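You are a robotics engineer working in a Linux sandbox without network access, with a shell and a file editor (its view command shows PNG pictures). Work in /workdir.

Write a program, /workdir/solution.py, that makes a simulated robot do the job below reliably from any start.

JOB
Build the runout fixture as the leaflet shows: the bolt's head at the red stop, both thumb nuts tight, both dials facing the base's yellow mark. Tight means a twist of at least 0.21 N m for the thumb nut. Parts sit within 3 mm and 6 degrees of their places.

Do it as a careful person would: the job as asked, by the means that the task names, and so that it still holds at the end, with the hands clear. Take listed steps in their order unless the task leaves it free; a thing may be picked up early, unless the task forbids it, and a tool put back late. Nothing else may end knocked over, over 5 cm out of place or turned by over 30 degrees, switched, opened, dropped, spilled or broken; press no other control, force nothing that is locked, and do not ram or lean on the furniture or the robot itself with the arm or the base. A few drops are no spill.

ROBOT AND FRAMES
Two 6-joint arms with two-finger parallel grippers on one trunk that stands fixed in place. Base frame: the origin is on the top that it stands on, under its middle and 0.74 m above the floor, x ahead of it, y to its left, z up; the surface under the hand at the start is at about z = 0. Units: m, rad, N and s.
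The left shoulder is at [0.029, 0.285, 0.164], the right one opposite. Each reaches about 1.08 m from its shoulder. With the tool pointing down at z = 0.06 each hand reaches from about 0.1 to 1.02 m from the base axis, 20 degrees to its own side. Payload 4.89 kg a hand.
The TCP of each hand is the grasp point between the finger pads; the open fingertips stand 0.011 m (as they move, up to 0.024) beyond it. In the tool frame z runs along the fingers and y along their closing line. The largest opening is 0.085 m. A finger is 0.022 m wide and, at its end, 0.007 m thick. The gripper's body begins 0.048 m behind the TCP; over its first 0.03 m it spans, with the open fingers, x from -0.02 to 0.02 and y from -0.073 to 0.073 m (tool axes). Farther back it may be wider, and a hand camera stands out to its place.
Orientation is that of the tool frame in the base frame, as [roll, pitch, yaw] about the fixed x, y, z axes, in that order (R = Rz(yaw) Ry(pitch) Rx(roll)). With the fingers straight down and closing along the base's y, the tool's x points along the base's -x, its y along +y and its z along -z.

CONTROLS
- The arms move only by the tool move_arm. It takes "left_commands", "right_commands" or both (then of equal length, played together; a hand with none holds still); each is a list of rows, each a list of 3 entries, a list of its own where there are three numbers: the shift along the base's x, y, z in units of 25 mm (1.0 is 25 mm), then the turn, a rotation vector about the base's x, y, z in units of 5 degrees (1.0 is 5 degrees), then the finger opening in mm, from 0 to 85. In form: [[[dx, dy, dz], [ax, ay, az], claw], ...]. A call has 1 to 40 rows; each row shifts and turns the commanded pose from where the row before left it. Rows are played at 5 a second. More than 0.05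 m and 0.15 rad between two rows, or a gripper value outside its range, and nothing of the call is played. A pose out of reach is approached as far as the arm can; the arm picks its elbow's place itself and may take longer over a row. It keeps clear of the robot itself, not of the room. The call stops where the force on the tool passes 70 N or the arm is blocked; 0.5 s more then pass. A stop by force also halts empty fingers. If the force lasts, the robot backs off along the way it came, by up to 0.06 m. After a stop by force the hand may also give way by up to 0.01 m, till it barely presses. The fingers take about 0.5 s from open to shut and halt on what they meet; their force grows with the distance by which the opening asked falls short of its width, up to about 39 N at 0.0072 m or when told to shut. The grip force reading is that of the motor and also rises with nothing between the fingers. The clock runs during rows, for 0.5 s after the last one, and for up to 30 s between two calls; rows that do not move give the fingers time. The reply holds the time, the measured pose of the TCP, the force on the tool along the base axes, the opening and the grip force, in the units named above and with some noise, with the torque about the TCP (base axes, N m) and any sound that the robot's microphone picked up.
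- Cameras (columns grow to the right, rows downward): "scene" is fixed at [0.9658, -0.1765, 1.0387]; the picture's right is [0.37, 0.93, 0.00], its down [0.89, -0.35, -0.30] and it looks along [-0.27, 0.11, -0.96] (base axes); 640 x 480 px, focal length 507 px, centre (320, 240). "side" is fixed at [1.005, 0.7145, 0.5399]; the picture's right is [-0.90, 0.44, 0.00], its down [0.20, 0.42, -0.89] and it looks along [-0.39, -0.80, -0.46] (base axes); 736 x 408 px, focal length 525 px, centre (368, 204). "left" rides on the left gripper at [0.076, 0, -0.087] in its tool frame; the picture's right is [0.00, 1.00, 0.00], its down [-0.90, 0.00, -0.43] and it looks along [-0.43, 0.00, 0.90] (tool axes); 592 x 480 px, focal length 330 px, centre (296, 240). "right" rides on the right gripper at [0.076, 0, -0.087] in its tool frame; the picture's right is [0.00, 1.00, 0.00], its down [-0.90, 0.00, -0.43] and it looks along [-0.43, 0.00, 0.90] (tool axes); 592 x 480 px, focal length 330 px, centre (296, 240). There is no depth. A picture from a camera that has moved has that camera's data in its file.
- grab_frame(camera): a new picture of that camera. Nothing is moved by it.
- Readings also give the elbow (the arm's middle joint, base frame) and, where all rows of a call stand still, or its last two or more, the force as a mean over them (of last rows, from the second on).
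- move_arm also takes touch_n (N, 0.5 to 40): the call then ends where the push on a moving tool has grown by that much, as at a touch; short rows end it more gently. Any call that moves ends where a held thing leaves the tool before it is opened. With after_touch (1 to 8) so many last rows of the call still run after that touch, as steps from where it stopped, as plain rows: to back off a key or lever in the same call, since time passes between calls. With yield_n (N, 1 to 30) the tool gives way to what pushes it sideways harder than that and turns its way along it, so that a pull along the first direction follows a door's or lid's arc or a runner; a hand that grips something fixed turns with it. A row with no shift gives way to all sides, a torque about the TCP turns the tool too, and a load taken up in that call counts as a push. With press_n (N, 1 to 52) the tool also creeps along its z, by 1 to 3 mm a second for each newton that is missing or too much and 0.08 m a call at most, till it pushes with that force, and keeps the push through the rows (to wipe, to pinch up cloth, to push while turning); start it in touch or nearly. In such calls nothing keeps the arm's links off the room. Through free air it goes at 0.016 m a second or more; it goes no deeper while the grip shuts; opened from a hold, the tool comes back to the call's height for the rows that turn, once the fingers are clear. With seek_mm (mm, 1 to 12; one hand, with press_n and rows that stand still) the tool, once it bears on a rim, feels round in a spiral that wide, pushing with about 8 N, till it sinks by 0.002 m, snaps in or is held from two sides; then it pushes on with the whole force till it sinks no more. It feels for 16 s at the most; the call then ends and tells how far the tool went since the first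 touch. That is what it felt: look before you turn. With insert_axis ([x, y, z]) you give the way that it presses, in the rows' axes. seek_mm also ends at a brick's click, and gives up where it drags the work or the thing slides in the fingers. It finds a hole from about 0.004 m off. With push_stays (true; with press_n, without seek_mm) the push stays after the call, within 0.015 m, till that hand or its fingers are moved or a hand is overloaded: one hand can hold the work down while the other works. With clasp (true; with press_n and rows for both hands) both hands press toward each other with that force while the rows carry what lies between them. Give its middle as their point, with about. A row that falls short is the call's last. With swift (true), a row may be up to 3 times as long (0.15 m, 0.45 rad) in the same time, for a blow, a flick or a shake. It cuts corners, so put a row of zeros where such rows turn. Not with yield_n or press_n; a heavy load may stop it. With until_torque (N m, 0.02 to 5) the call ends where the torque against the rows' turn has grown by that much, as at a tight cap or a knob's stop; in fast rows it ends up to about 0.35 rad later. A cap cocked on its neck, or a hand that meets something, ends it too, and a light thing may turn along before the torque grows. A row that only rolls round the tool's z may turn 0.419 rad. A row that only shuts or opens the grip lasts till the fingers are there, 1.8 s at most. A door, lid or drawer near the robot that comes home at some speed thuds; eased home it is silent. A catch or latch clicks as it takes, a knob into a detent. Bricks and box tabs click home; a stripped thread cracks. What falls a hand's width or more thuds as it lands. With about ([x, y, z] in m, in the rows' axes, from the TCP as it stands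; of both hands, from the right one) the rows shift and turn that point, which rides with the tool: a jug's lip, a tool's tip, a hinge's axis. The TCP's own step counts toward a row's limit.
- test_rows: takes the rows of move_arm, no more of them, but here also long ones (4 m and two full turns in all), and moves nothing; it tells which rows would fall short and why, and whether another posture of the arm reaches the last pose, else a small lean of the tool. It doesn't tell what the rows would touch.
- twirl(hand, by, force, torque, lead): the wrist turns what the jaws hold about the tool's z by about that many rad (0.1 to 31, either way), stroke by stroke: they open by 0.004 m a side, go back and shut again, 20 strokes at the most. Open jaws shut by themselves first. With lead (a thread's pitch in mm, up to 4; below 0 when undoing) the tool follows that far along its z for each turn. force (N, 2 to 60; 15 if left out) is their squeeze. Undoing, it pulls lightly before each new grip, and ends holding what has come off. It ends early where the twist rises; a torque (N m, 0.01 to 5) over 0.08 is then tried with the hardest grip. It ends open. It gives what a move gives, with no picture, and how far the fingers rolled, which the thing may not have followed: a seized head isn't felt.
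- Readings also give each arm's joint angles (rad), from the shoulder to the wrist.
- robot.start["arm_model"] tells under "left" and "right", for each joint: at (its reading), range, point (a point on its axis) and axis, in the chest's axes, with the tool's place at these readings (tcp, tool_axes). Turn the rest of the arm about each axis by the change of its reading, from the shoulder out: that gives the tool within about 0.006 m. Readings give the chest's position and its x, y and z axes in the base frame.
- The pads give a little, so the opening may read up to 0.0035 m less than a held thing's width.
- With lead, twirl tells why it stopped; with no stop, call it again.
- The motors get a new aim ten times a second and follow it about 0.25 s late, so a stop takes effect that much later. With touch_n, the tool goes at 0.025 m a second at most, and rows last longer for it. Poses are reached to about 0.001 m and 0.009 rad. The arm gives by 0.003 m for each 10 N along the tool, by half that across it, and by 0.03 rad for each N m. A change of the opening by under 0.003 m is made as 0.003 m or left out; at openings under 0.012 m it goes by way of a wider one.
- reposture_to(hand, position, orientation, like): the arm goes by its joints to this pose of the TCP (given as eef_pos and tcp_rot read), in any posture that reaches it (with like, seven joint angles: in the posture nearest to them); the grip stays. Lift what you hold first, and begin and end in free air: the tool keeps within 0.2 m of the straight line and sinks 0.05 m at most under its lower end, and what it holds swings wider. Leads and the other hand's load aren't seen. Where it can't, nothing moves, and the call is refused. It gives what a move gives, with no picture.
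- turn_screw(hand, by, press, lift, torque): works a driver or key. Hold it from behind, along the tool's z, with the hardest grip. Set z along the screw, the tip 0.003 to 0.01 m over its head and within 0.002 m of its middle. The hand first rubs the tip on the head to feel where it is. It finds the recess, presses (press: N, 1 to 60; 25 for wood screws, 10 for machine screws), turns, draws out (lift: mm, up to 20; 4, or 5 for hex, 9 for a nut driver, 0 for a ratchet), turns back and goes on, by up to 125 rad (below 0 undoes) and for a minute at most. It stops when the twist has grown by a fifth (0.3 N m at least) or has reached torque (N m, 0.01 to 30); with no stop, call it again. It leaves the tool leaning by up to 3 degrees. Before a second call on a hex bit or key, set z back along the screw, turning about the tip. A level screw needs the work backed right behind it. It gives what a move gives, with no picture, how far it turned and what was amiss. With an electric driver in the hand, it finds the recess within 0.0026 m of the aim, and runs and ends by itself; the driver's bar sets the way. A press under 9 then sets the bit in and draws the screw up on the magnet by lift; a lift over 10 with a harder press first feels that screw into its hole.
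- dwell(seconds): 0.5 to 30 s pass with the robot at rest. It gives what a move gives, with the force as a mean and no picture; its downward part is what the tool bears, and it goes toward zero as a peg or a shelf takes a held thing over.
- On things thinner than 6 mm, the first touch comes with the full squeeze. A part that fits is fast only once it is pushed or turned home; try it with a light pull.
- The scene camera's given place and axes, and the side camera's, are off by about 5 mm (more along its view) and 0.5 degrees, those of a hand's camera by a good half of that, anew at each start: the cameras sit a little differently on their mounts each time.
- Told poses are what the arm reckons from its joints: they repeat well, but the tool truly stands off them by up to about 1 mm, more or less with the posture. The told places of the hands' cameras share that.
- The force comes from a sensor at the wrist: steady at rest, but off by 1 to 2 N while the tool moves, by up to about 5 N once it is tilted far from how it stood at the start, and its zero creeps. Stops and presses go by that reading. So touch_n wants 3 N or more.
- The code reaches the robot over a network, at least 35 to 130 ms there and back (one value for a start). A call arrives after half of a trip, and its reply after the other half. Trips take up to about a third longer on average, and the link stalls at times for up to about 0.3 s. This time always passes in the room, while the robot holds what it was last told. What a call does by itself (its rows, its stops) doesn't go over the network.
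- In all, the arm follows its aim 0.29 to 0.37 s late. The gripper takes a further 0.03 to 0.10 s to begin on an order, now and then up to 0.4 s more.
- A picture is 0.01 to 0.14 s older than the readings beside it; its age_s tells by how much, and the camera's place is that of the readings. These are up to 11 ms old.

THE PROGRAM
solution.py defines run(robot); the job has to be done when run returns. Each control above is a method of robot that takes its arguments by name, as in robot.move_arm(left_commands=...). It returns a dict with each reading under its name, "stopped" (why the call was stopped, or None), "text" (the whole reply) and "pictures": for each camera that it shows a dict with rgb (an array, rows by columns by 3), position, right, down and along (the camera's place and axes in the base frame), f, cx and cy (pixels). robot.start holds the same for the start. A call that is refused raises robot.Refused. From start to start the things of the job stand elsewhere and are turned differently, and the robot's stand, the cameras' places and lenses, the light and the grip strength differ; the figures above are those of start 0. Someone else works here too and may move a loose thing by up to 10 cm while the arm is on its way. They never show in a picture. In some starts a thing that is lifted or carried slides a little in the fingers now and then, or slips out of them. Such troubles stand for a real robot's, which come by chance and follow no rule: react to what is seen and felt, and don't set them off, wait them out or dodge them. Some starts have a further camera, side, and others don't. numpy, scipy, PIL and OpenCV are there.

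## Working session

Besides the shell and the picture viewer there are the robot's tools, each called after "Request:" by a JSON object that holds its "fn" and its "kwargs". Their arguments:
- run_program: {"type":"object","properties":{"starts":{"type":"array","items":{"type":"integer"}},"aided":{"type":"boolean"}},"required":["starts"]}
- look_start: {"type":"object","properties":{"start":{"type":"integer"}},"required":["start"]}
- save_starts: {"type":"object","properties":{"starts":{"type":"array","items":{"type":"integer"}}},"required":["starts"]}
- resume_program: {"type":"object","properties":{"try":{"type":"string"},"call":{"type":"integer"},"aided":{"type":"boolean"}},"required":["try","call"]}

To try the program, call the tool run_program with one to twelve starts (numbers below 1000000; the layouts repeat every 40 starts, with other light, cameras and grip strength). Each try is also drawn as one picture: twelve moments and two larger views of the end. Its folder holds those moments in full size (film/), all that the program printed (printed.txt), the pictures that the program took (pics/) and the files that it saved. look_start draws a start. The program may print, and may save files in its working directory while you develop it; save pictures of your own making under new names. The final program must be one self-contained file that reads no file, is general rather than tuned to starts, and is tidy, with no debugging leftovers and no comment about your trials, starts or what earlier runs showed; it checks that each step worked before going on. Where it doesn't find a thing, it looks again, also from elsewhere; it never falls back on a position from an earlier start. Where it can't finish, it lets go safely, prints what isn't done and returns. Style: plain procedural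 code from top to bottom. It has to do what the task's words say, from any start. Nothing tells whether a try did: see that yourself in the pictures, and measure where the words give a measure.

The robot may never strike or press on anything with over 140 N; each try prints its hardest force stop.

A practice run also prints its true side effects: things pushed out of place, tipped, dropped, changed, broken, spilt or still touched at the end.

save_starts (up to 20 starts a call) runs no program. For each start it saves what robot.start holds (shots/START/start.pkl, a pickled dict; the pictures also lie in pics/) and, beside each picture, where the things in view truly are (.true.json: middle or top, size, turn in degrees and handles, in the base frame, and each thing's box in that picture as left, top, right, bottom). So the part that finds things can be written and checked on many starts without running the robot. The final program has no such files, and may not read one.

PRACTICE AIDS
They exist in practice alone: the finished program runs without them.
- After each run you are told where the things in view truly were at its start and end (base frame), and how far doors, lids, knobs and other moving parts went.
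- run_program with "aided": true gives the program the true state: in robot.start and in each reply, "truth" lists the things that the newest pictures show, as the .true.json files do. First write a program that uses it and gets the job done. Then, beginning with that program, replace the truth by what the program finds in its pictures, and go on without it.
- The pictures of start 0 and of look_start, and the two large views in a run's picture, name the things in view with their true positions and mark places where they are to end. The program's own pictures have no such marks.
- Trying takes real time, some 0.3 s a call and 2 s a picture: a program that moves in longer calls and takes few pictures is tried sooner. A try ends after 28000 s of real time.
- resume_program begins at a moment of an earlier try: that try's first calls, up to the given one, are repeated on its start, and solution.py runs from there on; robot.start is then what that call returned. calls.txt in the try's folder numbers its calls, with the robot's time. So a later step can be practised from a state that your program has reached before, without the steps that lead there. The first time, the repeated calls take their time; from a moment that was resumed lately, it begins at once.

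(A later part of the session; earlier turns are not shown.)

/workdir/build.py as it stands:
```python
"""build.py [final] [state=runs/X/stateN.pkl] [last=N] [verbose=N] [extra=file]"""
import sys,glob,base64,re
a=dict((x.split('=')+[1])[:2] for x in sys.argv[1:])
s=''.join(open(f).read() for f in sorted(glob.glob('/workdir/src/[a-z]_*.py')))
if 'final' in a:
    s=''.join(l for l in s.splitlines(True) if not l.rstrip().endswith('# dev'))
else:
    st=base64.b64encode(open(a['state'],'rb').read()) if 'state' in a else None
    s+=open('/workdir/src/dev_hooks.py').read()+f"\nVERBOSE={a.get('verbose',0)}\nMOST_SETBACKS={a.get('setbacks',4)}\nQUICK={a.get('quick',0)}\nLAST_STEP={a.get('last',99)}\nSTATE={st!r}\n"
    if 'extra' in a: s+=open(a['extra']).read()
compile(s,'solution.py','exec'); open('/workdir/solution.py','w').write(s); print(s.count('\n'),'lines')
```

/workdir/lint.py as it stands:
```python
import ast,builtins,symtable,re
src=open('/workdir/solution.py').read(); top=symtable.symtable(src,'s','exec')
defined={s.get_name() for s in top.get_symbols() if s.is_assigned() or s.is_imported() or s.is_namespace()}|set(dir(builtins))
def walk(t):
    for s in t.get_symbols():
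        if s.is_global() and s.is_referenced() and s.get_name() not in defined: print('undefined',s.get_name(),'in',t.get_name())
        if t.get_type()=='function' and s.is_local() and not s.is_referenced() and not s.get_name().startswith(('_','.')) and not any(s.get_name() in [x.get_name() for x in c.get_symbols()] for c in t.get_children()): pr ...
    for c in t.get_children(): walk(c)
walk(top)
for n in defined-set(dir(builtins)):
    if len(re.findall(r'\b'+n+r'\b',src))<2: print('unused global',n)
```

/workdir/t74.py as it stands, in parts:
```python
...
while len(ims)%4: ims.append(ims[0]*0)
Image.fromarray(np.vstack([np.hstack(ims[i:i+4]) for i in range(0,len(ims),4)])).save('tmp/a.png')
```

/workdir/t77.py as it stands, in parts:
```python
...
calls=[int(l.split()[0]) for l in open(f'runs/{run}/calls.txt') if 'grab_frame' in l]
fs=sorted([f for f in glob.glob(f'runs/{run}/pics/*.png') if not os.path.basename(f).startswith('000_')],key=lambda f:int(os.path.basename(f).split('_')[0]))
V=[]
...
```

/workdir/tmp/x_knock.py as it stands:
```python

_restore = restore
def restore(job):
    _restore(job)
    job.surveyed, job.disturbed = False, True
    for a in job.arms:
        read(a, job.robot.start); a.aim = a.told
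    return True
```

View /workdir/runs/034_start126/film.png

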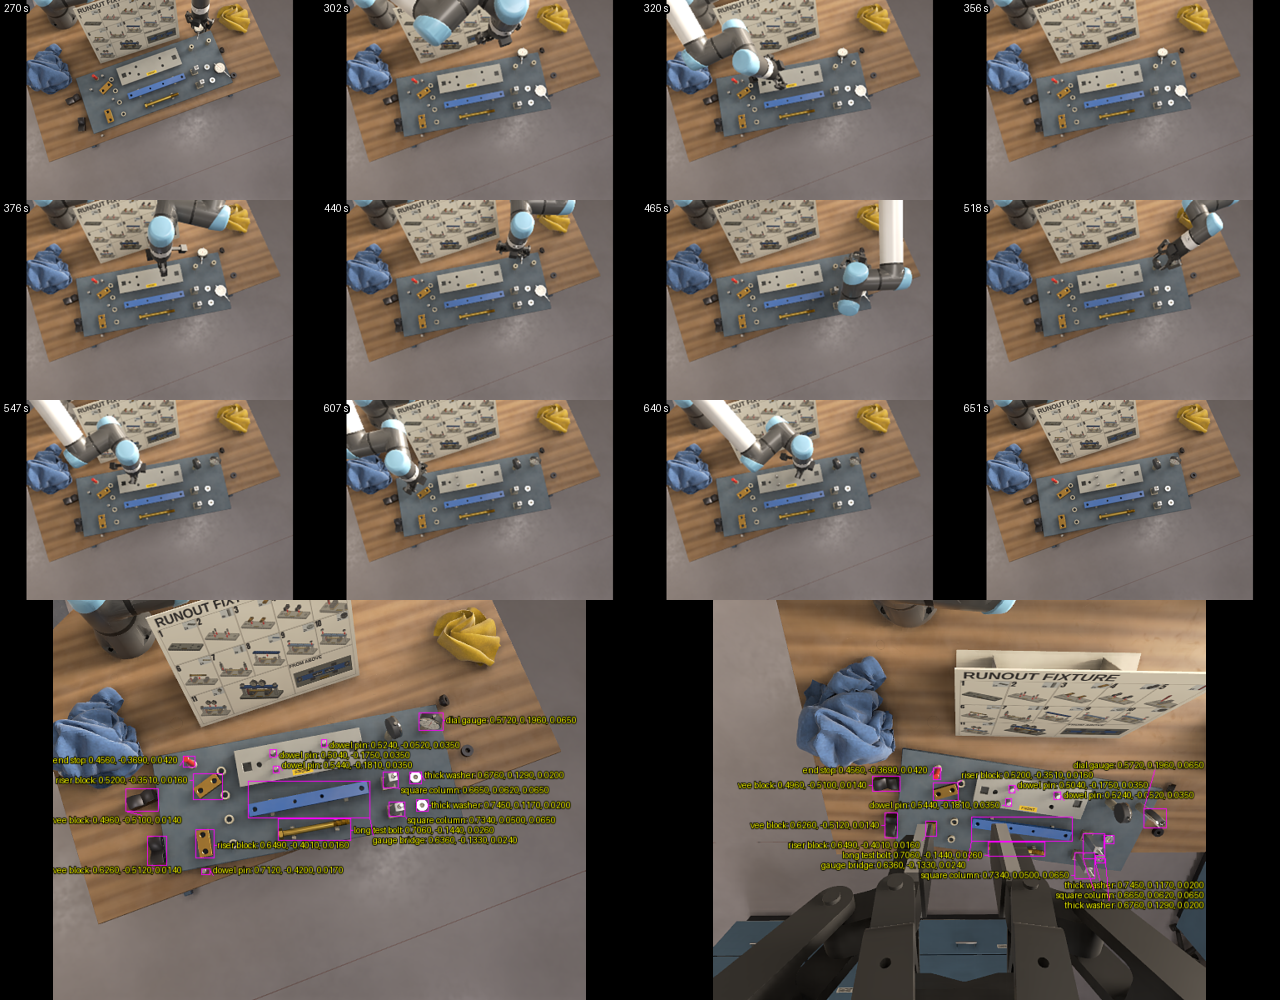

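```bash
cd /workdir; python build.py state=runs/028_start34/state512.pkl last=16 quick=1 verbose=0 setbacks=3 extra=tmp/x_knock.py
```

```text
2124 lines
```

Request:
{"fn": "resume_program", "kwargs": {"try": "028_start34", "call": 512, "aided": true}}

```text
start 34: the program ran to its end; ended at 1066 s after 121 calls; force stops 0; side effects: none; picture: runs/035_start34/film.png
truly, at the start (base frame, m): dowel pin middle [0.536, -0.433, 0.017], turned -144.0 degrees; dowel pin middle [0.63, -0.344, 0.027], turned -51.0 degrees; dowel pin middle [0.543, -0.267, 0.027], turned -74.0 degrees; dowel pin middle [0.503, -0.275, 0.027], turned -4.0 degrees; riser block middle [0.708, -0.152, 0.011], turned 170.0 degrees; vee block middle [0.434, -0.353, 0.024], turned -78.0 degrees; riser block middle [0.535, -0.312, 0.016], turned 90.0 degrees; vee block middle [0.601, -0.421, 0.022], turned 133.0 degrees; end stop middle [0.44, -0.312, 0.042], turned 90.0 degrees; long test bolt middle [0.65, -0.05, 0.026], turned 180.0 degrees; gauge bridge middle [0.58, -0.05, 0.024], turned 90.0 degrees; square column middle [0.645, 0.147, 0.065], turned 90.0 degrees; thick washer middle [0.645, 0.215, 0.02], turned 90.0 degrees; square column middle [0.575, 0.147, 0.065], turned 90.0 degrees; thick washer middle [0.575, 0.215, 0.02], turned 90.0 degrees; dial gauge middle [0.449, 0.138, 0.02], turned 63.0 degrees
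truly, at the end (base frame, m): dowel pin middle [0.495, 0.013, 0.035], turned -142.0 degrees; dowel pin middle [0.455, 0.012, 0.035], turned -45.0 degrees; dowel pin middle [0.495, -0.112, 0.035], turned -75.0 degrees; dowel pin middle [0.455, -0.111, 0.035], turned 0.0 degrees; riser block middle [0.475, 0.013, 0.036], turned -90.0 degrees; vee block middle [0.475, -0.111, 0.056], turned -90.0 degrees; riser block middle [0.475, -0.112, 0.036], turned 89.0 degrees; vee block middle [0.475, 0.013, 0.056], turned 90.0 degrees; end stop middle [0.475, -0.15, 0.05], turned 28.0 degrees; long test bolt middle [0.475, -0.057, 0.067], turned 180.0 degrees; gauge bridge middle [0.475, -0.05, 0.106], turned 90.0 degrees; square column middle [0.475, 0.08, 0.073], turned 90.0 degrees; thick washer middle [0.475, 0.079, 0.114], turned 99.0 degrees; square column middle [0.475, -0.18, 0.073], turned -2.0 degrees; thick washer middle [0.476, -0.18, 0.114], turned 103.0 degrees; dial gauge middle [0.461, 0.174, 0.065], turned 30.0 degrees
Not fitted: nut, dial, dial.
END call 633 t1066 cpu75 setbacks 0 mem 593 cores 2
```

```bash
cd /workdir; ls runs | tail -3; grep -v "^  #.* [lr] n" runs/035_start34/log.txt | cut -c1-170 | head -50
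```

```text
032_start126
034_start126
035_start34
base [474.1 -49.9   0. ] [ 0.   0.  -6.5] 0.5416777468960073
  #517 t850 located leaflet at[-94.3  -9.9   0. ] d[4.5 2.2 1.1] r[ 0.   0.  -0.1] s0.43
calibrated right [474.7 -49.6  -0.8] [0.  0.  0.2] [-1.   0.4 -4.   1.7  0.2 -6.1] 0.7649730278771264
calibrated left [474.4 -49.9  -1.9] [ 0.  0. -1.] [-3.4 -0.9  9.3  1.6  2.5 -1.1] 0.7149152972778259
  #590 t946 found (odd 0.00) dial at[-14.4 314.5  81. ] d[0. 0. 0.] r[0. 0. 0.] s0.56 up[-0. -0.  1.]
  #590 t946 found (odd 0.00) dial at[-14.6 224.3  81. ] d[0. 0. 0.] r[0. 0. 0.] s0.50 up[ 0. -0.  1.]
  #590 t946 found (odd 0.00) nut at[244.5 326.3   8. ] d[0. 0. 0.] r[0. 0. 0.] s0.63 up[-0. -0.  1.]
  #590 t946 found (odd 0.00) nut at[ 86.  332.8  18. ] d[0. 0. 0.] r[0. 0. 0.] s0.57 up[-0. -0.  1.]
CHECKPOINT call 590 done 15 t946 cpu65 missing []
  #596 t982 located bridge at[  0.3   0.2 105.2] d[ 0.3  0.2 -0.8] r[-0.   0.7  0.1] s0.64
  #603 t996 located washer at[   1.  -131.1  113.6] d[ 1.  -1.1 -0.4] r[ -9.2   1.5 160.8] s0.53
  #610 t1011 located dial at[-14.2 224.4  81. ] d[0.4 0.1 0. ] r[ 0.   0.  -0.8] s0.59
  #610 t1011 located washer at[ -0.5 128.9 114.8] d[-0.5 -1.1  0.8] r[   8.6    3.1 -140.1] s0.54
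  #616 t1019 located nut at[ 86.  332.9  18. ] d[ 0.1  0.1 -0. ] r[-0.  -0.  -7.5] s0.53
plan nut left True 0.5 0.0 0.0 28 44 44 [ 0.  0. 18.]
  #618 t1022 glance nut at[ 86.2 333.   18. ] d[0.2 0.1 0. ] r[-0.   0.   2.8] s0.42
  #624 t1032 slide nut at[-0.   0.  17.8] d[0. 0. 0.] r[0. 0. 0.] s0.49
  #625 t1034 lowered nut at[   0.2 -130.6  150.5] d[ 0.2 -0.6  1.2] r[ 0.3 -0.1 -0. ] s0.00
  #626 t1054 twirled 4.992 None w44.1 nut at[   0.4 -130.6  149.3] d[0. 0. 0.] r[0. 0. 0.] s0.00
  #629 t1056 glance nut at[   0.6 -130.7  131.5] d[ 0.1 -0.1  0. ] r[ 0.  -0.   0.8] s0.42
CHECKPOINT call 629 done 16 t1056 cpu75 missing []
TRUE dowel pin [20.3 62.6 35.8] 2 -142
TRUE dowel pin [-19.7  61.6  35.8] 1 -45
TRUE dowel pin [ 20.3 -62.4  35.8] 1 -75
TRUE dowel pin [-19.7 -61.4  35.8] 2 0
TRUE riser block [ 0.3 62.6 36.8] 0 -90
TRUE vee block [  0.3 -61.4  56.8] 0 -90
TRUE riser block [  0.3 -62.4  36.8] 0 89
TRUE vee block [ 0.3 62.6 56.8] 0 90
TRUE end stop [   0.3 -100.4   50.8] 0 28
TRUE long test bolt [ 0.3 -7.4 67.8] 90 180
TRUE gauge bridge [  0.3  -0.4 106.8] 0 90
TRUE square column [  0.3 129.6  73.8] 0 90
TRUE thick washer [  0.3 128.6 114.8] 0 99
TRUE square column [   0.3 -130.4   73.8] 0 -2
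TRUE thick washer [   1.3 -130.4  114.8] 0 103
TRUE dial gauge [-13.7 223.6  65.8] 0 30
Not fitted: nut, dial, dial.
END call 633 t1066 cpu75 setbacks 0 mem 593 cores 2
```

```bash
cd /workdir; python build.py final; python lint.py | grep -i undefined; awk 'length>126' solution.py; grep -n "# dev\|note(\|trace(\|checkpoint\|LAST_STEP" solution.py; cp solution.py final_v2.py; diff final_v1.py final_v2.py | grep -c '^[<>]'
```

```text
1953 lines
88
```

Request:
{"fn": "run_program", "kwargs": {"starts": [128,129]}}

```text
start 128: the program ran to its end; ended at 1258 s after 591 calls; force stops 0; side effects: none; picture: runs/036_start128/film.png
truly, at the start (base frame, m): dowel pin middle [0.655, 0.016, 0.027], turned 111.0 degrees; dowel pin middle [0.548, -0.525, 0.017], turned -12.0 degrees; dowel pin middle [0.508, -0.291, 0.027], turned 0.0 degrees; dowel pin middle [0.548, -0.323, 0.027], turned -148.0 degrees; riser block middle [0.706, -0.286, 0.011], turned -172.0 degrees; vee block middle [0.611, -0.355, 0.024], turned 175.0 degrees; riser block middle [0.535, -0.362, 0.016], turned 90.0 degrees; vee block middle [0.543, -0.499, 0.015], turned 74.0 degrees; end stop middle [0.44, -0.362, 0.042], turned 90.0 degrees; long test bolt middle [0.65, -0.1, 0.026], turned 180.0 degrees; gauge bridge middle [0.58, -0.1, 0.024], turned 90.0 degrees; square column middle [0.645, 0.097, 0.065], turned 90.0 degrees; thick washer middle [0.645, 0.165, 0.02], turned 90.0 degrees; square column middle [0.575, 0.097, 0.065], turned 90.0 degrees; thick washer middle [0.575, 0.165, 0.02], turned 90.0 degrees; dial gauge middle [0.398, 0.205, 0.019], turned 54.0 degrees
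truly, at the end (base frame, m): dowel pin middle [0.455, -0.038, 0.035], turned 112.0 degrees; dowel pin middle [0.495, -0.038, 0.035], turned 16.0 degrees; dowel pin middle [0.455, -0.162, 0.035], turned -5.0 degrees; dowel pin middle [0.495, -0.162, 0.035], turned -151.0 degrees; riser block middle [0.475, -0.038, 0.036], turned -90.0 degrees; vee block middle [0.475, -0.162, 0.056], turned 90.0 degrees; riser block middle [0.475, -0.162, 0.036], turned 90.0 degrees; vee block middle [0.475, -0.038, 0.056], turned -90.0 degrees; end stop middle [0.475, -0.2, 0.05], turned 91.0 degrees; long test bolt middle [0.475, -0.107, 0.067], turned 180.0 degrees; gauge bridge middle [0.475, -0.1, 0.106], turned 90.0 degrees; square column middle [0.475, 0.03, 0.073], turned 89.0 degrees; thick washer middle [0.475, 0.029, 0.114], turned 82.0 degrees; square column middle [0.475, -0.23, 0.073], turned -2.0 degrees; thick washer middle [0.476, -0.23, 0.114], turned 73.0 degrees; dial gauge middle [0.475, -0.067, 0.127], turned 90.0 degrees
The fixture is built.

start 129: the program ran to its end; ended at 1430 s after 626 calls; force stops 0; side effects: none; picture: runs/036_start129/film.png
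truly, at the start (base frame, m): dowel pin middle [0.662, -0.148, 0.017], turned 17.0 degrees; dowel pin middle [0.304, -0.21, 0.017], turned 164.0 degrees; dowel pin middle [0.503, -0.065, 0.027], turned 158.0 degrees; dowel pin middle [0.42, -0.095, 0.027], turned 90.0 degrees; riser block middle [0.49, -0.313, 0.006], turned -129.0 degrees; vee block middle [0.639, -0.04, 0.024], turned -58.0 degrees; riser block middle [0.47, -0.166, 0.016], turned 31.0 degrees; vee block middle [0.575, -0.197, 0.024], turned -159.0 degrees; end stop middle [0.39, -0.162, 0.042], turned 90.0 degrees; long test bolt middle [0.6, 0.1, 0.026], turned 180.0 degrees; gauge bridge middle [0.53, 0.1, 0.024], turned 90.0 degrees; square column middle [0.595, 0.297, 0.065], turned 90.0 degrees; thick washer middle [0.595, 0.365, 0.02], turned 90.0 degrees; square column middle [0.525, 0.297, 0.065], turned 90.0 degrees; thick washer middle [0.526, 0.365, 0.02], turned 100.0 degrees; dial gauge middle [0.481, 0.379, 0.02], turned 130.0 degrees
truly, at the end (base frame, m): dowel pin middle [0.445, 0.162, 0.035], turned 21.0 degrees; dowel pin middle [0.405, 0.162, 0.035], turned 161.0 degrees; dowel pin middle [0.445, 0.038, 0.035], turned 161.0 degrees; dowel pin middle [0.405, 0.038, 0.035], turned 92.0 degrees; riser block middle [0.425, 0.162, 0.036], turned -90.0 degrees; vee block middle [0.425, 0.038, 0.056], turned -90.0 degrees; riser block middle [0.426, 0.038, 0.036], turned 90.0 degrees; vee block middle [0.425, 0.162, 0.056], turned -90.0 degrees; end stop middle [0.425, -0.001, 0.05], turned 89.0 degrees; long test bolt middle [0.425, 0.093, 0.067], turned -180.0 degrees; gauge bridge middle [0.425, 0.1, 0.106], turned 90.0 degrees; square column middle [0.425, 0.23, 0.073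], turned 88.0 degrees; thick washer middle [0.425, 0.23, 0.114], turned 89.0 degrees; square column middle [0.425, -0.03, 0.073], turned 178.0 degrees; thick washer middle [0.425, -0.03, 0.114], turned 109.0 degrees; dial gauge middle [0.426, 0.067, 0.127], turned 90.0 degrees
Trying again: the nut slipped out of the fingers.
The fixture is built.
```

View /workdir/runs/036_start128/film.png

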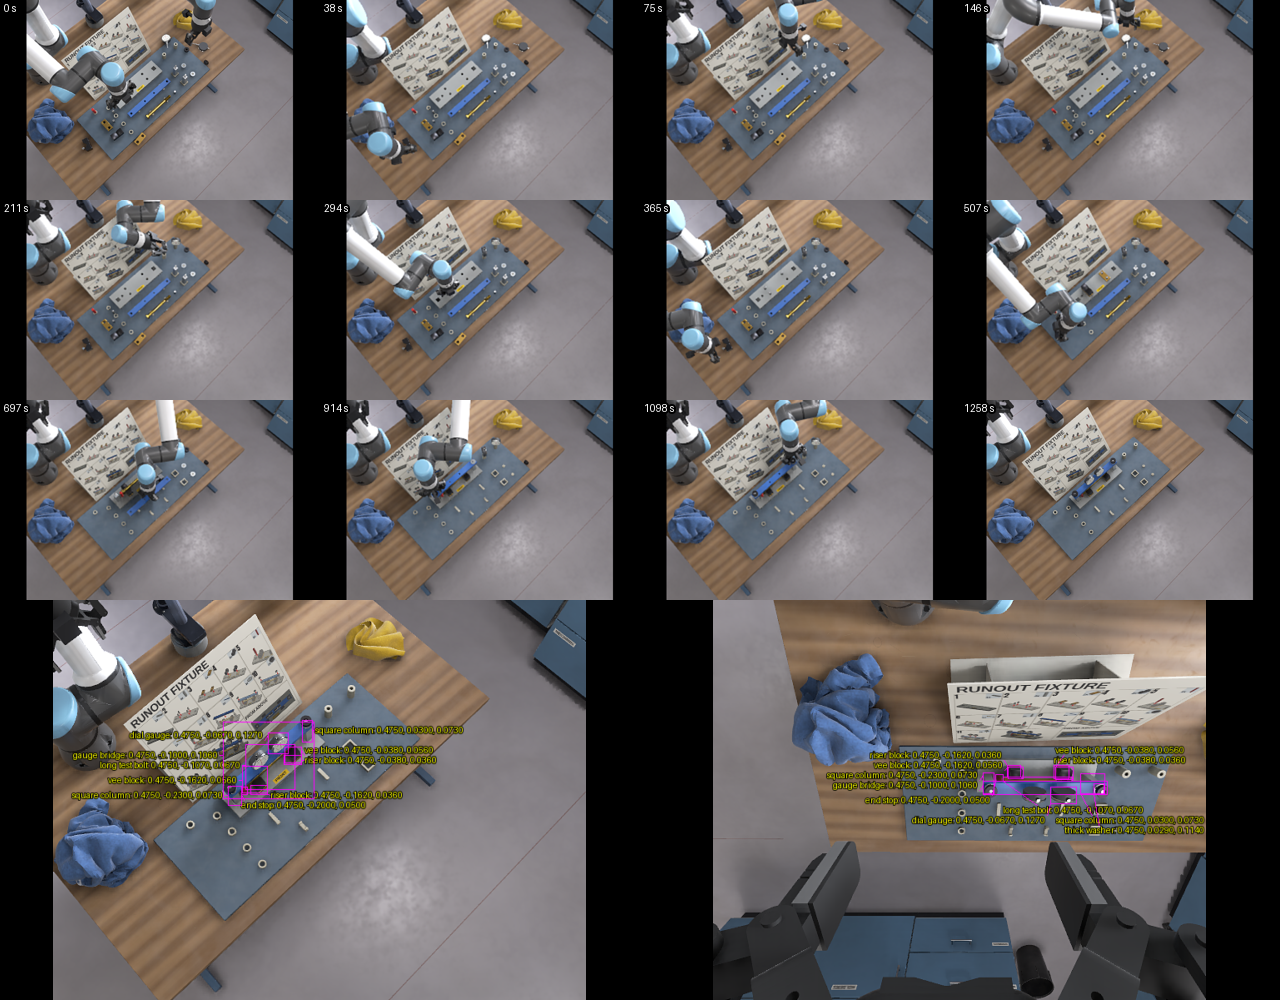

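View /workdir/runs/036_start129/film.png

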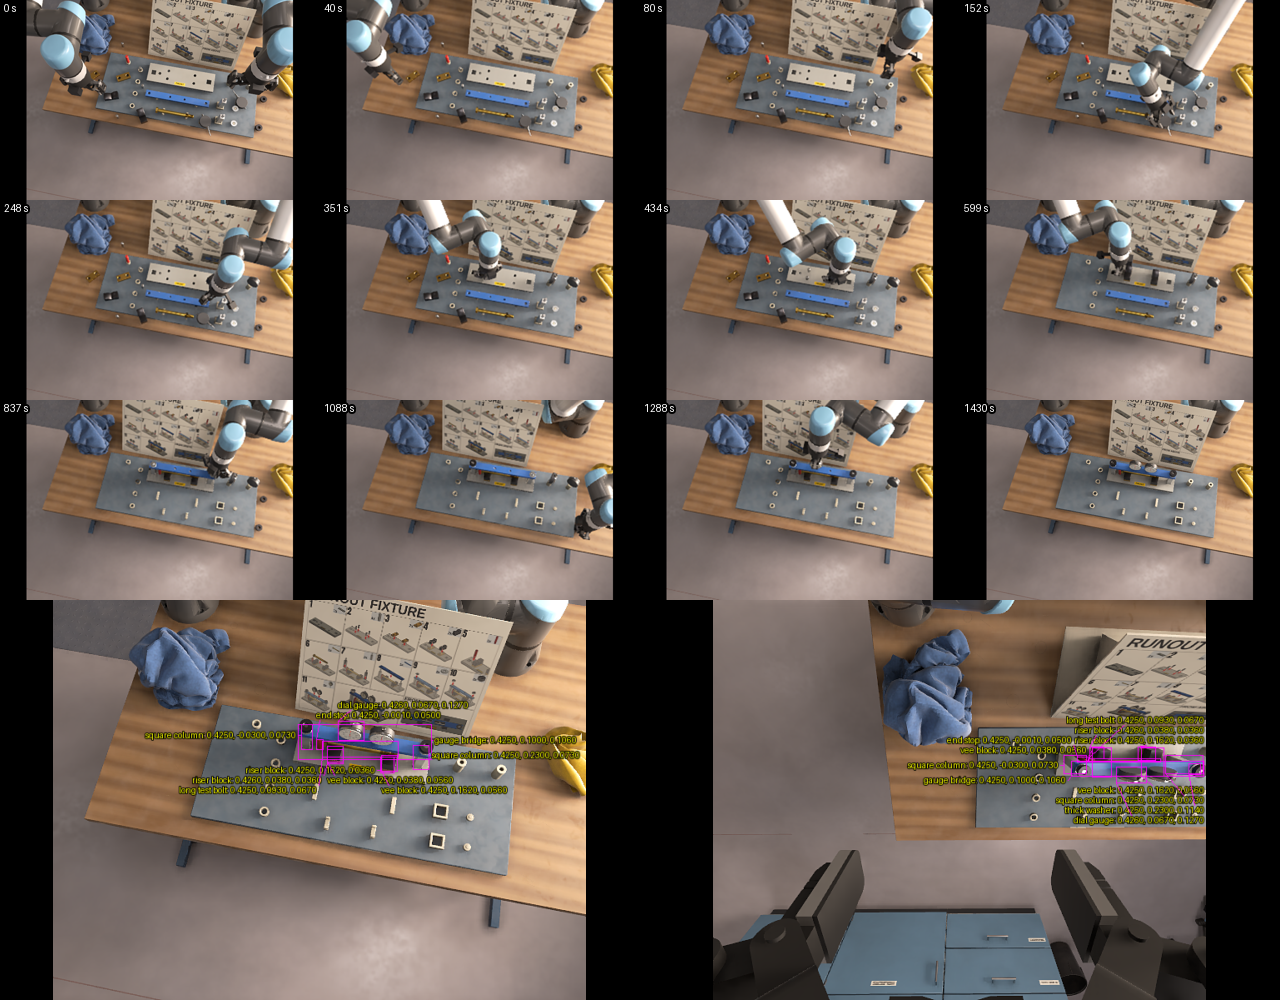

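```bash
cd /workdir; ls runs/036_start128/film; tail -3 runs/036_start128/calls.txt; grep twirl runs/036_start12[89]/calls.txt
```

```text
00_0s.png
01_38s.png
02_75s.png
03_146s.png
04_211s.png
05_294s.png
06_365s.png
07_507s.png
08_697s.png
09_914s.png
10_1098s.png
11_1258s.png
589 1251.2 s grab_frame
590 1256.9 s move_arm
591 1257.9 s move_arm
runs/036_start128/calls.txt:492 853.7 s twirl
runs/036_start128/calls.txt:493 914.0 s twirl
runs/036_start128/calls.txt:494 949.9 s twirl
runs/036_start128/calls.txt:513 1037.1 s twirl
runs/036_start128/calls.txt:514 1098.3 s twirl
runs/036_start128/calls.txt:515 1133.4 s twirl
runs/036_start129/calls.txt:518 970.8 s twirl
runs/036_start129/calls.txt:519 1033.1 s twirl
runs/036_start129/calls.txt:520 1068.8 s twirl
runs/036_start129/calls.txt:539 1159.7 s twirl
runs/036_start129/calls.txt:540 1222.5 s twirl
runs/036_start129/calls.txt:541 1258.7 s twirl
```

Request:
{"fn": "run_program", "kwargs": {"starts": [130,131,132,133,134,135,136,137]}}

```text
start 130: the program ran to its end; ended at 1298 s after 598 calls; force stops 0; side effects: none; picture: runs/037_start130/film.png
truly, at the start (base frame, m): dowel pin middle [0.367, -0.306, 0.027], turned -31.0 degrees; dowel pin middle [0.559, -0.493, 0.017], turned -41.0 degrees; dowel pin middle [0.5, -0.278, 0.027], turned 63.0 degrees; dowel pin middle [0.425, -0.373, 0.027], turned 121.0 degrees; riser block middle [0.218, -0.387, 0.006], turned 158.0 degrees; vee block middle [0.476, -0.525, 0.014], turned -86.0 degrees; riser block middle [0.485, -0.362, 0.016], turned 90.0 degrees; vee block middle [0.631, -0.339, 0.024], turned 161.0 degrees; end stop middle [0.39, -0.362, 0.042], turned 90.0 degrees; long test bolt middle [0.601, -0.1, 0.026], turned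 -180.0 degrees; gauge bridge middle [0.53, -0.1, 0.024], turned 90.0 degrees; square column middle [0.595, 0.097, 0.065], turned 90.0 degrees; thick washer middle [0.595, 0.165, 0.02], turned 90.0 degrees; square column middle [0.525, 0.097, 0.065], turned 90.0 degrees; thick washer middle [0.525, 0.165, 0.02], turned 90.0 degrees; dial gauge middle [0.617, 0.261, 0.02], turned -83.0 degrees
truly, at the end (base frame, m): dowel pin middle [0.405, -0.162, 0.035], turned -30.0 degrees; dowel pin middle [0.445, -0.037, 0.035], turned -33.0 degrees; dowel pin middle [0.445, -0.162, 0.035], turned 57.0 degrees; dowel pin middle [0.405, -0.038, 0.035], turned 114.0 degrees; riser block middle [0.425, -0.037, 0.036], turned -90.0 degrees; vee block middle [0.425, -0.037, 0.056], turned -90.0 degrees; riser block middle [0.425, -0.162, 0.036], turned 90.0 degrees; vee block middle [0.426, -0.161, 0.056], turned 90.0 degrees; end stop middle [0.425, -0.2, 0.05], turned 94.0 degrees; long test bolt middle [0.426, -0.107, 0.067], turned -180.0 degrees; gauge bridge middle [0.425, -0.1, 0.106], turned 90.0 degrees; square column middle [0.425, 0.03, 0.073], turned 88.0 degrees; thick washer middle [0.425, 0.03, 0.114], turned 96.0 degrees; square column middle [0.425, -0.23, 0.073], turned -2.0 degrees; thick washer middle [0.425, -0.229, 0.114], turned 88.0 degrees; dial gauge middle [0.426, -0.067, 0.127], turned 90.0 degrees
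The fixture is built.

start 131: the program ran to its end; ended at 1319 s after 586 calls; force stops 0; side effects: none; picture: runs/037_start131/film.png
truly, at the start (base frame, m): dowel pin middle [0.561, -0.302, 0.017], turned -86.0 degrees; dowel pin middle [0.486, -0.199, 0.027], turned 161.0 degrees; dowel pin middle [0.501, -0.082, 0.027], turned -65.0 degrees; dowel pin middle [0.42, -0.095, 0.027], turned 90.0 degrees; riser block middle [0.554, -0.161, 0.016], turned -40.0 degrees; vee block middle [0.656, 0.108, 0.019], turned -175.0 degrees; riser block middle [0.449, -0.149, 0.016], turned -66.0 degrees; vee block middle [0.438, -0.286, 0.02], turned -40.0 degrees; end stop middle [0.39, -0.162, 0.042], turned 90.0 degrees; long test bolt middle [0.6, 0.1, 0.026], turned 180.0 degrees; gauge bridge middle [0.53, 0.1, 0.024], turned 90.0 degrees; square column middle [0.595, 0.297, 0.065], turned 90.0 degrees; thick washer middle [0.595, 0.365, 0.02], turned 90.0 degrees; square column middle [0.525, 0.297, 0.065], turned 90.0 degrees; thick washer middle [0.525, 0.365, 0.02], turned 90.0 degrees; dial gauge middle [0.642, 0.389, 0.019], turned -93.0 degrees
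truly, at the end (base frame, m): dowel pin middle [0.445, 0.162, 0.035], turned -86.0 degrees; dowel pin middle [0.405, 0.162, 0.035], turned 160.0 degrees; dowel pin middle [0.445, 0.038, 0.035], turned -70.0 degrees; dowel pin middle [0.405, 0.038, 0.035], turned 92.0 degrees; riser block middle [0.425, 0.163, 0.036], turned -90.0 degrees; vee block middle [0.425, 0.162, 0.056], turned -90.0 degrees; riser block middle [0.425, 0.038, 0.036], turned -90.0 degrees; vee block middle [0.425, 0.038, 0.056], turned -90.0 degrees; end stop middle [0.425, 0.0, 0.05], turned 19.0 degrees; long test bolt middle [0.425, 0.092, 0.067], turned 180.0 degrees; gauge bridge middle [0.425, 0.1, 0.106], turned 90.0 degrees; square column middle [0.425, 0.23, 0.073], turned 88.0 degrees; thick washer middle [0.425, 0.23, 0.114], turned 90.0 degrees; square column middle [0.425, -0.03, 0.073], turned -2.0 degrees; thick washer middle [0.425, -0.03, 0.114], turned 89.0 degrees; dial gauge middle [0.425, 0.133, 0.127], turned 90.0 degrees
The fixture is built.

start 132: the program ran to its end; ended at 1264 s after 584 calls; force stops 0; side effects: none; picture: runs/037_start132/film.png
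truly, at the start (base frame, m): dowel pin middle [0.389, -0.394, 0.017], turned 23.0 degrees; dowel pin middle [0.683, -0.119, 0.027], turned -2.0 degrees; dowel pin middle [0.54, -0.18, 0.027], turned 85.0 degrees; dowel pin middle [0.479, -0.226, 0.027], turned 139.0 degrees; riser block middle [0.707, -0.414, 0.012], turned 21.0 degrees; vee block middle [0.611, -0.467, 0.014], turned 38.0 degrees; riser block middle [0.512, -0.308, 0.016], turned -70.0 degrees; vee block middle [0.641, -0.199, 0.024], turned 29.0 degrees; end stop middle [0.44, -0.312, 0.042], turned 90.0 degrees; long test bolt middle [0.651, -0.05, 0.026], turned -180.0 degrees; gauge bridge middle [0.58, -0.05, 0.024], turned 90.0 degrees; square column middle [0.645, 0.147, 0.065], turned 90.0 degrees; thick washer middle [0.645, 0.215, 0.02], turned 90.0 degrees; square column middle [0.575, 0.147, 0.065], turned 90.0 degrees; thick washer middle [0.575, 0.215, 0.02], turned 90.0 degrees; dial gauge middle [0.581, 0.293, 0.02], turned -21.0 degrees
truly, at the end (base frame, m): dowel pin middle [0.495, 0.012, 0.035], turned 28.0 degrees; dowel pin middle [0.455, 0.012, 0.035], turned -5.0 degrees; dowel pin middle [0.455, -0.112, 0.035], turned 83.0 degrees; dowel pin middle [0.495, -0.112, 0.035], turned 132.0 degrees; riser block middle [0.475, 0.012, 0.036], turned 90.0 degrees; vee block middle [0.475, 0.012, 0.056], turned 90.0 degrees; riser block middle [0.475, -0.111, 0.036], turned -90.0 degrees; vee block middle [0.475, -0.112, 0.056], turned -90.0 degrees; end stop middle [0.475, -0.15, 0.05], turned 153.0 degrees; long test bolt middle [0.475, -0.058, 0.067], turned -180.0 degrees; gauge bridge middle [0.475, -0.05, 0.106], turned 90.0 degrees; square column middle [0.475,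 0.08, 0.073], turned 88.0 degrees; thick washer middle [0.475, 0.08, 0.114], turned 78.0 degrees; square column middle [0.475, -0.18, 0.073], turned -2.0 degrees; thick washer middle [0.475, -0.18, 0.114], turned 90.0 degrees; dial gauge middle [0.475, -0.083, 0.127], turned 90.0 degrees
Trying again: the nut is not where it was.
The fixture is built.

start 133: the program ran to its end; ended at 1336 s after 621 calls; force stops 0; side effects: none; picture: runs/037_start133/film.png
truly, at the start (base frame, m): dowel pin middle [0.567, -0.305, 0.027], turned -123.0 degrees; dowel pin middle [0.727, -0.333, 0.017], turned 162.0 degrees; dowel pin middle [0.524, -0.228, 0.027], turned -168.0 degrees; dowel pin middle [0.47, -0.245, 0.027], turned 90.0 degrees; riser block middle [0.672, -0.364, 0.016], turned -137.0 degrees; vee block middle [0.511, -0.436, 0.014], turned -85.0 degrees; riser block middle [0.513, -0.3, 0.016], turned 46.0 degrees; vee block middle [0.657, -0.453, 0.014], turned -150.0 degrees; end stop middle [0.44, -0.312, 0.042], turned 90.0 degrees; long test bolt middle [0.651, -0.05, 0.026], turned -180.0 degrees; gauge bridge middle [0.58, -0.05, 0.024], turned 90.0 degrees; square column middle [0.645, 0.147, 0.065], turned 90.0 degrees; thick washer middle [0.645, 0.215, 0.02], turned 90.0 degrees; square column middle [0.575, 0.147, 0.065], turned 90.0 degrees; thick washer middle [0.575, 0.215, 0.02], turned 90.0 degrees; dial gauge middle [0.506, 0.213, 0.02], turned 71.0 degrees
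truly, at the end (base frame, m): dowel pin middle [0.454, 0.012, 0.035], turned -127.0 degrees; dowel pin middle [0.494, 0.012, 0.035], turned 164.0 degrees; dowel pin middle [0.495, -0.111, 0.035], turned -172.0 degrees; dowel pin middle [0.455, -0.112, 0.035], turned 87.0 degrees; riser block middle [0.474, 0.012, 0.036], turned -90.0 degrees; vee block middle [0.475, -0.111, 0.056], turned -89.0 degrees; riser block middle [0.475, -0.112, 0.036], turned 91.0 degrees; vee block middle [0.474, 0.012, 0.056], turned -90.0 degrees; end stop middle [0.475, -0.15, 0.05], turned 23.0 degrees; long test bolt middle [0.474, -0.057, 0.067], turned -180.0 degrees; gauge bridge middle [0.475, -0.05, 0.106], turned 90.0 degrees; square column middle [0.475, 0.08, 0.073], turned 88.0 degrees; thick washer middle [0.475, 0.08, 0.114], turned 92.0 degrees; square column middle [0.475, -0.18, 0.073], turned 179.0 degrees; thick washer middle [0.475, -0.18, 0.114], turned 90.0 degrees; dial gauge middle [0.476, -0.017, 0.127], turned 90.0 degrees
Trying again: the dial has been moved.
The fixture is built.

start 134: the program ran to its end; ended at 1136 s after 702 calls; force stops 0; side effects: none; picture: runs/037_start134/film.png
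truly, at the start (base frame, m): dowel pin middle [0.604, -0.328, 0.027], turned -124.0 degrees; dowel pin middle [0.656, -0.362, 0.017], turned 14.0 degrees; dowel pin middle [0.505, -0.315, 0.027], turned -76.0 degrees; dowel pin middle [0.42, -0.295, 0.027], turned 90.0 degrees; riser block middle [0.374, -0.419, 0.016], turned -28.0 degrees; vee block middle [0.632, -0.425, 0.024], turned 146.0 degrees; riser block middle [0.485, -0.362, 0.016], turned 90.0 degrees; vee block middle [0.449, -0.511, 0.014], turned 88.0 degrees; end stop middle [0.39, -0.362, 0.042], turned 90.0 degrees; long test bolt middle [0.601, -0.1, 0.026], turned -180.0 degrees; gauge bridge middle [0.53, -0.1, 0.024], turned 90.0 degrees; square column middle [0.595, 0.097, 0.065], turned 90.0 degrees; thick washer middle [0.595, 0.165, 0.02], turned 90.0 degrees; square column middle [0.525, 0.097, 0.065], turned 90.0 degrees; dial gauge middle [0.542, 0.145, 0.024], turned -165.0 degrees; dial gauge middle [0.47, 0.307, 0.01], turned 154.0 degrees
truly, at the end (base frame, m): dowel pin middle [0.405, -0.038, 0.035], turned -132.0 degrees; dowel pin middle [0.445, -0.038, 0.035], turned 8.0 degrees; dowel pin middle [0.445, -0.162, 0.035], turned -73.0 degrees; dowel pin middle [0.405, -0.162, 0.035], turned 93.0 degrees; riser block middle [0.425, -0.038, 0.036], turned -90.0 degrees; vee block middle [0.425, -0.162, 0.056], turned 90.0 degrees; riser block middle [0.425, -0.162, 0.036], turned 90.0 degrees; vee block middle [0.425, -0.038, 0.056], turned 90.0 degrees; end stop middle [0.425, -0.2, 0.05], turned 20.0 degrees; long test bolt middle [0.425, -0.108, 0.067], turned 180.0 degrees; gauge bridge middle [0.425, -0.1, 0.106], turned 90.0 degrees; square column middle [0.425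, 0.03, 0.073], turned 90.0 degrees; thick washer middle [0.425, -0.23, 0.114], turned 90.0 degrees; square column middle [0.425, -0.23, 0.073], turned 0.0 degrees; thick washer middle [0.53, 0.163, 0.019], turned 107.0 degrees; dial gauge middle [0.41, 0.215, 0.065], turned 136.0 degrees
Stopped: a washer cannot be found.
Not fitted: washer, nut, nut, dial, dial.

start 135: the program ran to its end; ended at 1485 s after 660 calls; force stops 0; side effects: none; picture: runs/037_start135/film.png
truly, at the start (base frame, m): dowel pin middle [0.663, -0.1, 0.017], turned -102.0 degrees; dowel pin middle [0.532, -0.324, 0.017], turned -68.0 degrees; dowel pin middle [0.48, -0.095, 0.027], turned 90.0 degrees; dowel pin middle [0.471, -0.124, 0.027], turned 142.0 degrees; riser block middle [0.608, -0.316, 0.006], turned -143.0 degrees; vee block middle [0.306, -0.176, 0.014], turned 46.0 degrees; riser block middle [0.485, -0.162, 0.016], turned 90.0 degrees; vee block middle [0.632, -0.184, 0.024], turned -29.0 degrees; end stop middle [0.39, -0.162, 0.042], turned 90.0 degrees; long test bolt middle [0.6, 0.1, 0.026], turned 180.0 degrees; gauge bridge middle [0.53, 0.1, 0.024], turned 90.0 degrees; square column middle [0.595, 0.297, 0.065], turned 90.0 degrees; thick washer middle [0.595, 0.365, 0.02], turned 90.0 degrees; square column middle [0.525, 0.297, 0.065], turned 90.0 degrees; thick washer middle [0.525, 0.365, 0.02], turned 90.0 degrees; dial gauge middle [0.47, 0.415, 0.02], turned -59.0 degrees
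truly, at the end (base frame, m): dowel pin middle [0.405, 0.162, 0.035], turned -106.0 degrees; dowel pin middle [0.445, 0.162, 0.035], turned -71.0 degrees; dowel pin middle [0.405, 0.038, 0.035], turned 83.0 degrees; dowel pin middle [0.445, 0.038, 0.035], turned 139.0 degrees; riser block middle [0.425, 0.163, 0.036], turned -90.0 degrees; vee block middle [0.425, 0.038, 0.056], turned 90.0 degrees; riser block middle [0.425, 0.038, 0.036], turned 91.0 degrees; vee block middle [0.425, 0.163, 0.056], turned -90.0 degrees; end stop middle [0.425, 0.0, 0.05], turned 89.0 degrees; long test bolt middle [0.425, 0.092, 0.067], turned -180.0 degrees; gauge bridge middle [0.425, 0.1, 0.106], turned 90.0 degrees; square column middle [0.425, 0.23, 0.073], turned 88.0 degrees; thick washer middle [0.425, 0.23, 0.114], turned 95.0 degrees; square column middle [0.425, -0.03, 0.073], turned 178.0 degrees; thick washer middle [0.426, -0.03, 0.114], turned 107.0 degrees; dial gauge middle [0.425, 0.133, 0.127], turned 90.0 degrees
Trying again: the dial slipped out of the fingers.
The fixture is built.

start 136: the program ran to its end; ended at 1609 s after 726 calls; force stops 0; side effects: none; picture: runs/037_start136/film.png
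truly, at the start (base frame, m): dowel pin middle [0.382, -0.401, 0.027], turned 42.0 degrees; dowel pin middle [0.489, -0.482, 0.017], turned 7.0 degrees; dowel pin middle [0.49, -0.233, 0.027], turned -74.0 degrees; dowel pin middle [0.435, -0.327, 0.027], turned 89.0 degrees; riser block middle [0.613, -0.237, 0.016], turned -84.0 degrees; vee block middle [0.557, -0.484, 0.02], turned 139.0 degrees; riser block middle [0.485, -0.362, 0.016], turned 90.0 degrees; vee block middle [0.436, -0.474, 0.021], turned -159.0 degrees; end stop middle [0.39, -0.362, 0.042], turned 90.0 degrees; long test bolt middle [0.6, -0.1, 0.026], turned 180.0 degrees; gauge bridge middle [0.53, -0.1, 0.024], turned 90.0 degrees; square column middle [0.595, 0.097, 0.065], turned 90.0 degrees; thick washer middle [0.595, 0.165, 0.02], turned 90.0 degrees; square column middle [0.525, 0.097, 0.065], turned 90.0 degrees; thick washer middle [0.525, 0.165, 0.02], turned 90.0 degrees; dial gauge middle [0.384, 0.344, 0.011], turned 148.0 degrees
truly, at the end (base frame, m): dowel pin middle [0.405, -0.038, 0.035], turned 35.0 degrees; dowel pin middle [0.445, -0.038, 0.035], turned 1.0 degrees; dowel pin middle [0.405, -0.162, 0.035], turned -69.0 degrees; dowel pin middle [0.445, -0.162, 0.035], turned 90.0 degrees; riser block middle [0.425, -0.162, 0.036], turned -90.0 degrees; vee block middle [0.425, -0.038, 0.056], turned 90.0 degrees; riser block middle [0.425, -0.038, 0.036], turned 90.0 degrees; vee block middle [0.425, -0.162, 0.056], turned -90.0 degrees; end stop middle [0.425, -0.2, 0.05], turned 158.0 degrees; long test bolt middle [0.425, -0.107, 0.067], turned -180.0 degrees; gauge bridge middle [0.425, -0.1, 0.106], turned 90.0 degrees; square column middle [0.425, 0.03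, 0.073], turned 88.0 degrees; thick washer middle [0.425, 0.03, 0.114], turned 89.0 degrees; square column middle [0.425, -0.23, 0.073], turned 178.0 degrees; thick washer middle [0.425, -0.23, 0.114], turned 94.0 degrees; dial gauge middle [0.425, -0.067, 0.127], turned 90.0 degrees
Trying again: the vee has been moved.
Trying again: the bolt slipped out of the fingers.
Trying again: the dial lies askew in the fingers.
Trying again: the dial is not where it was.
The fixture is built.

start 137: the program ran to its end; ended at 1240 s after 595 calls; force stops 0; side effects: none; picture: runs/037_start137/film.png
truly, at the start (base frame, m): dowel pin middle [0.622, -0.273, 0.027], turned 124.0 degrees; dowel pin middle [0.524, -0.365, 0.017], turned -97.0 degrees; dowel pin middle [0.548, -0.167, 0.027], turned 109.0 degrees; dowel pin middle [0.444, -0.138, 0.027], turned 48.0 degrees; riser block middle [0.706, -0.022, 0.012], turned -22.0 degrees; vee block middle [0.442, -0.291, 0.024], turned -100.0 degrees; riser block middle [0.535, -0.212, 0.016], turned 90.0 degrees; vee block middle [0.721, -0.197, 0.015], turned 5.0 degrees; end stop middle [0.44, -0.212, 0.042], turned 90.0 degrees; long test bolt middle [0.65, 0.05, 0.026], turned 180.0 degrees; gauge bridge middle [0.58, 0.05, 0.024], turned 90.0 degrees; square column middle [0.645, 0.247, 0.065], turned 90.0 degrees; thick washer middle [0.645, 0.315, 0.02], turned 90.0 degrees; square column middle [0.575, 0.247, 0.065], turned 90.0 degrees; thick washer middle [0.575, 0.315, 0.02], turned 90.0 degrees; dial gauge middle [0.404, 0.324, 0.02], turned -41.0 degrees
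truly, at the end (base frame, m): dowel pin middle [0.455, 0.112, 0.035], turned 116.0 degrees; dowel pin middle [0.495, 0.112, 0.035], turned -93.0 degrees; dowel pin middle [0.495, -0.012, 0.035], turned 107.0 degrees; dowel pin middle [0.455, -0.011, 0.035], turned 34.0 degrees; riser block middle [0.475, 0.112, 0.036], turned -90.0 degrees; vee block middle [0.475, -0.011, 0.056], turned -90.0 degrees; riser block middle [0.475, -0.011, 0.036], turned 90.0 degrees; vee block middle [0.475, 0.112, 0.056], turned -90.0 degrees; end stop middle [0.475, -0.05, 0.05], turned 89.0 degrees; long test bolt middle [0.475, 0.042, 0.067], turned -180.0 degrees; gauge bridge middle [0.475, 0.05, 0.106], turned 90.0 degrees; square column middle [0.475, 0.18, 0.073], turned 88.0 degrees; thick washer middle [0.475, 0.18, 0.114], turned 79.0 degrees; square column middle [0.475, -0.08, 0.073], turned -2.0 degrees; thick washer middle [0.475, -0.08, 0.114], turned 90.0 degrees; dial gauge middle [0.476, 0.016, 0.127], turned 90.0 degrees
Trying again: the vee slipped out of the fingers.
The fixture is built.
```

```bash
cd /workdir; cat > t78.py <<'EOF'
"""t78.py runs...: the last three hand pictures (final look at the dials) and the last film frame of each try"""
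import sys,glob,os,numpy as np,cv2
from PIL import Image
rows=[]
for run in sys.argv[1:]:
    fs=sorted([f for f in glob.glob(f'{run}/pics/*.png')],key=lambda f:int(os.path.basename(f).split('_')[0]))
    ims=[np.array(Image.open(f))[...,:3] for f in (fs[-10],fs[-7],fs[-3],fs[-1])]+[np.array(Image.open(sorted(glob.glob(f'{run}/film/*.png'))[-1]))[...,:3]]
    ims=[cv2.resize(i,(370,300),interpolation=cv2.INTER_AREA) for i in ims]; r=np.hstack(ims); cv2.putText(r,run.split('start')[1],(5,25),0,.9,(255,255,0),2); rows.append(r)
Image.fromarray(np.vstack(rows)).save('tmp/a.png')
EOF
python t78.py runs/036_start128 runs/036_start129 runs/037_start130 runs/037_start131 runs/037_start132; cp tmp/a.png tmp/b.png; python t78.py runs/037_start133 runs/037_start135 runs/037_start136 runs/037_start137
```

```text
(no output)
```

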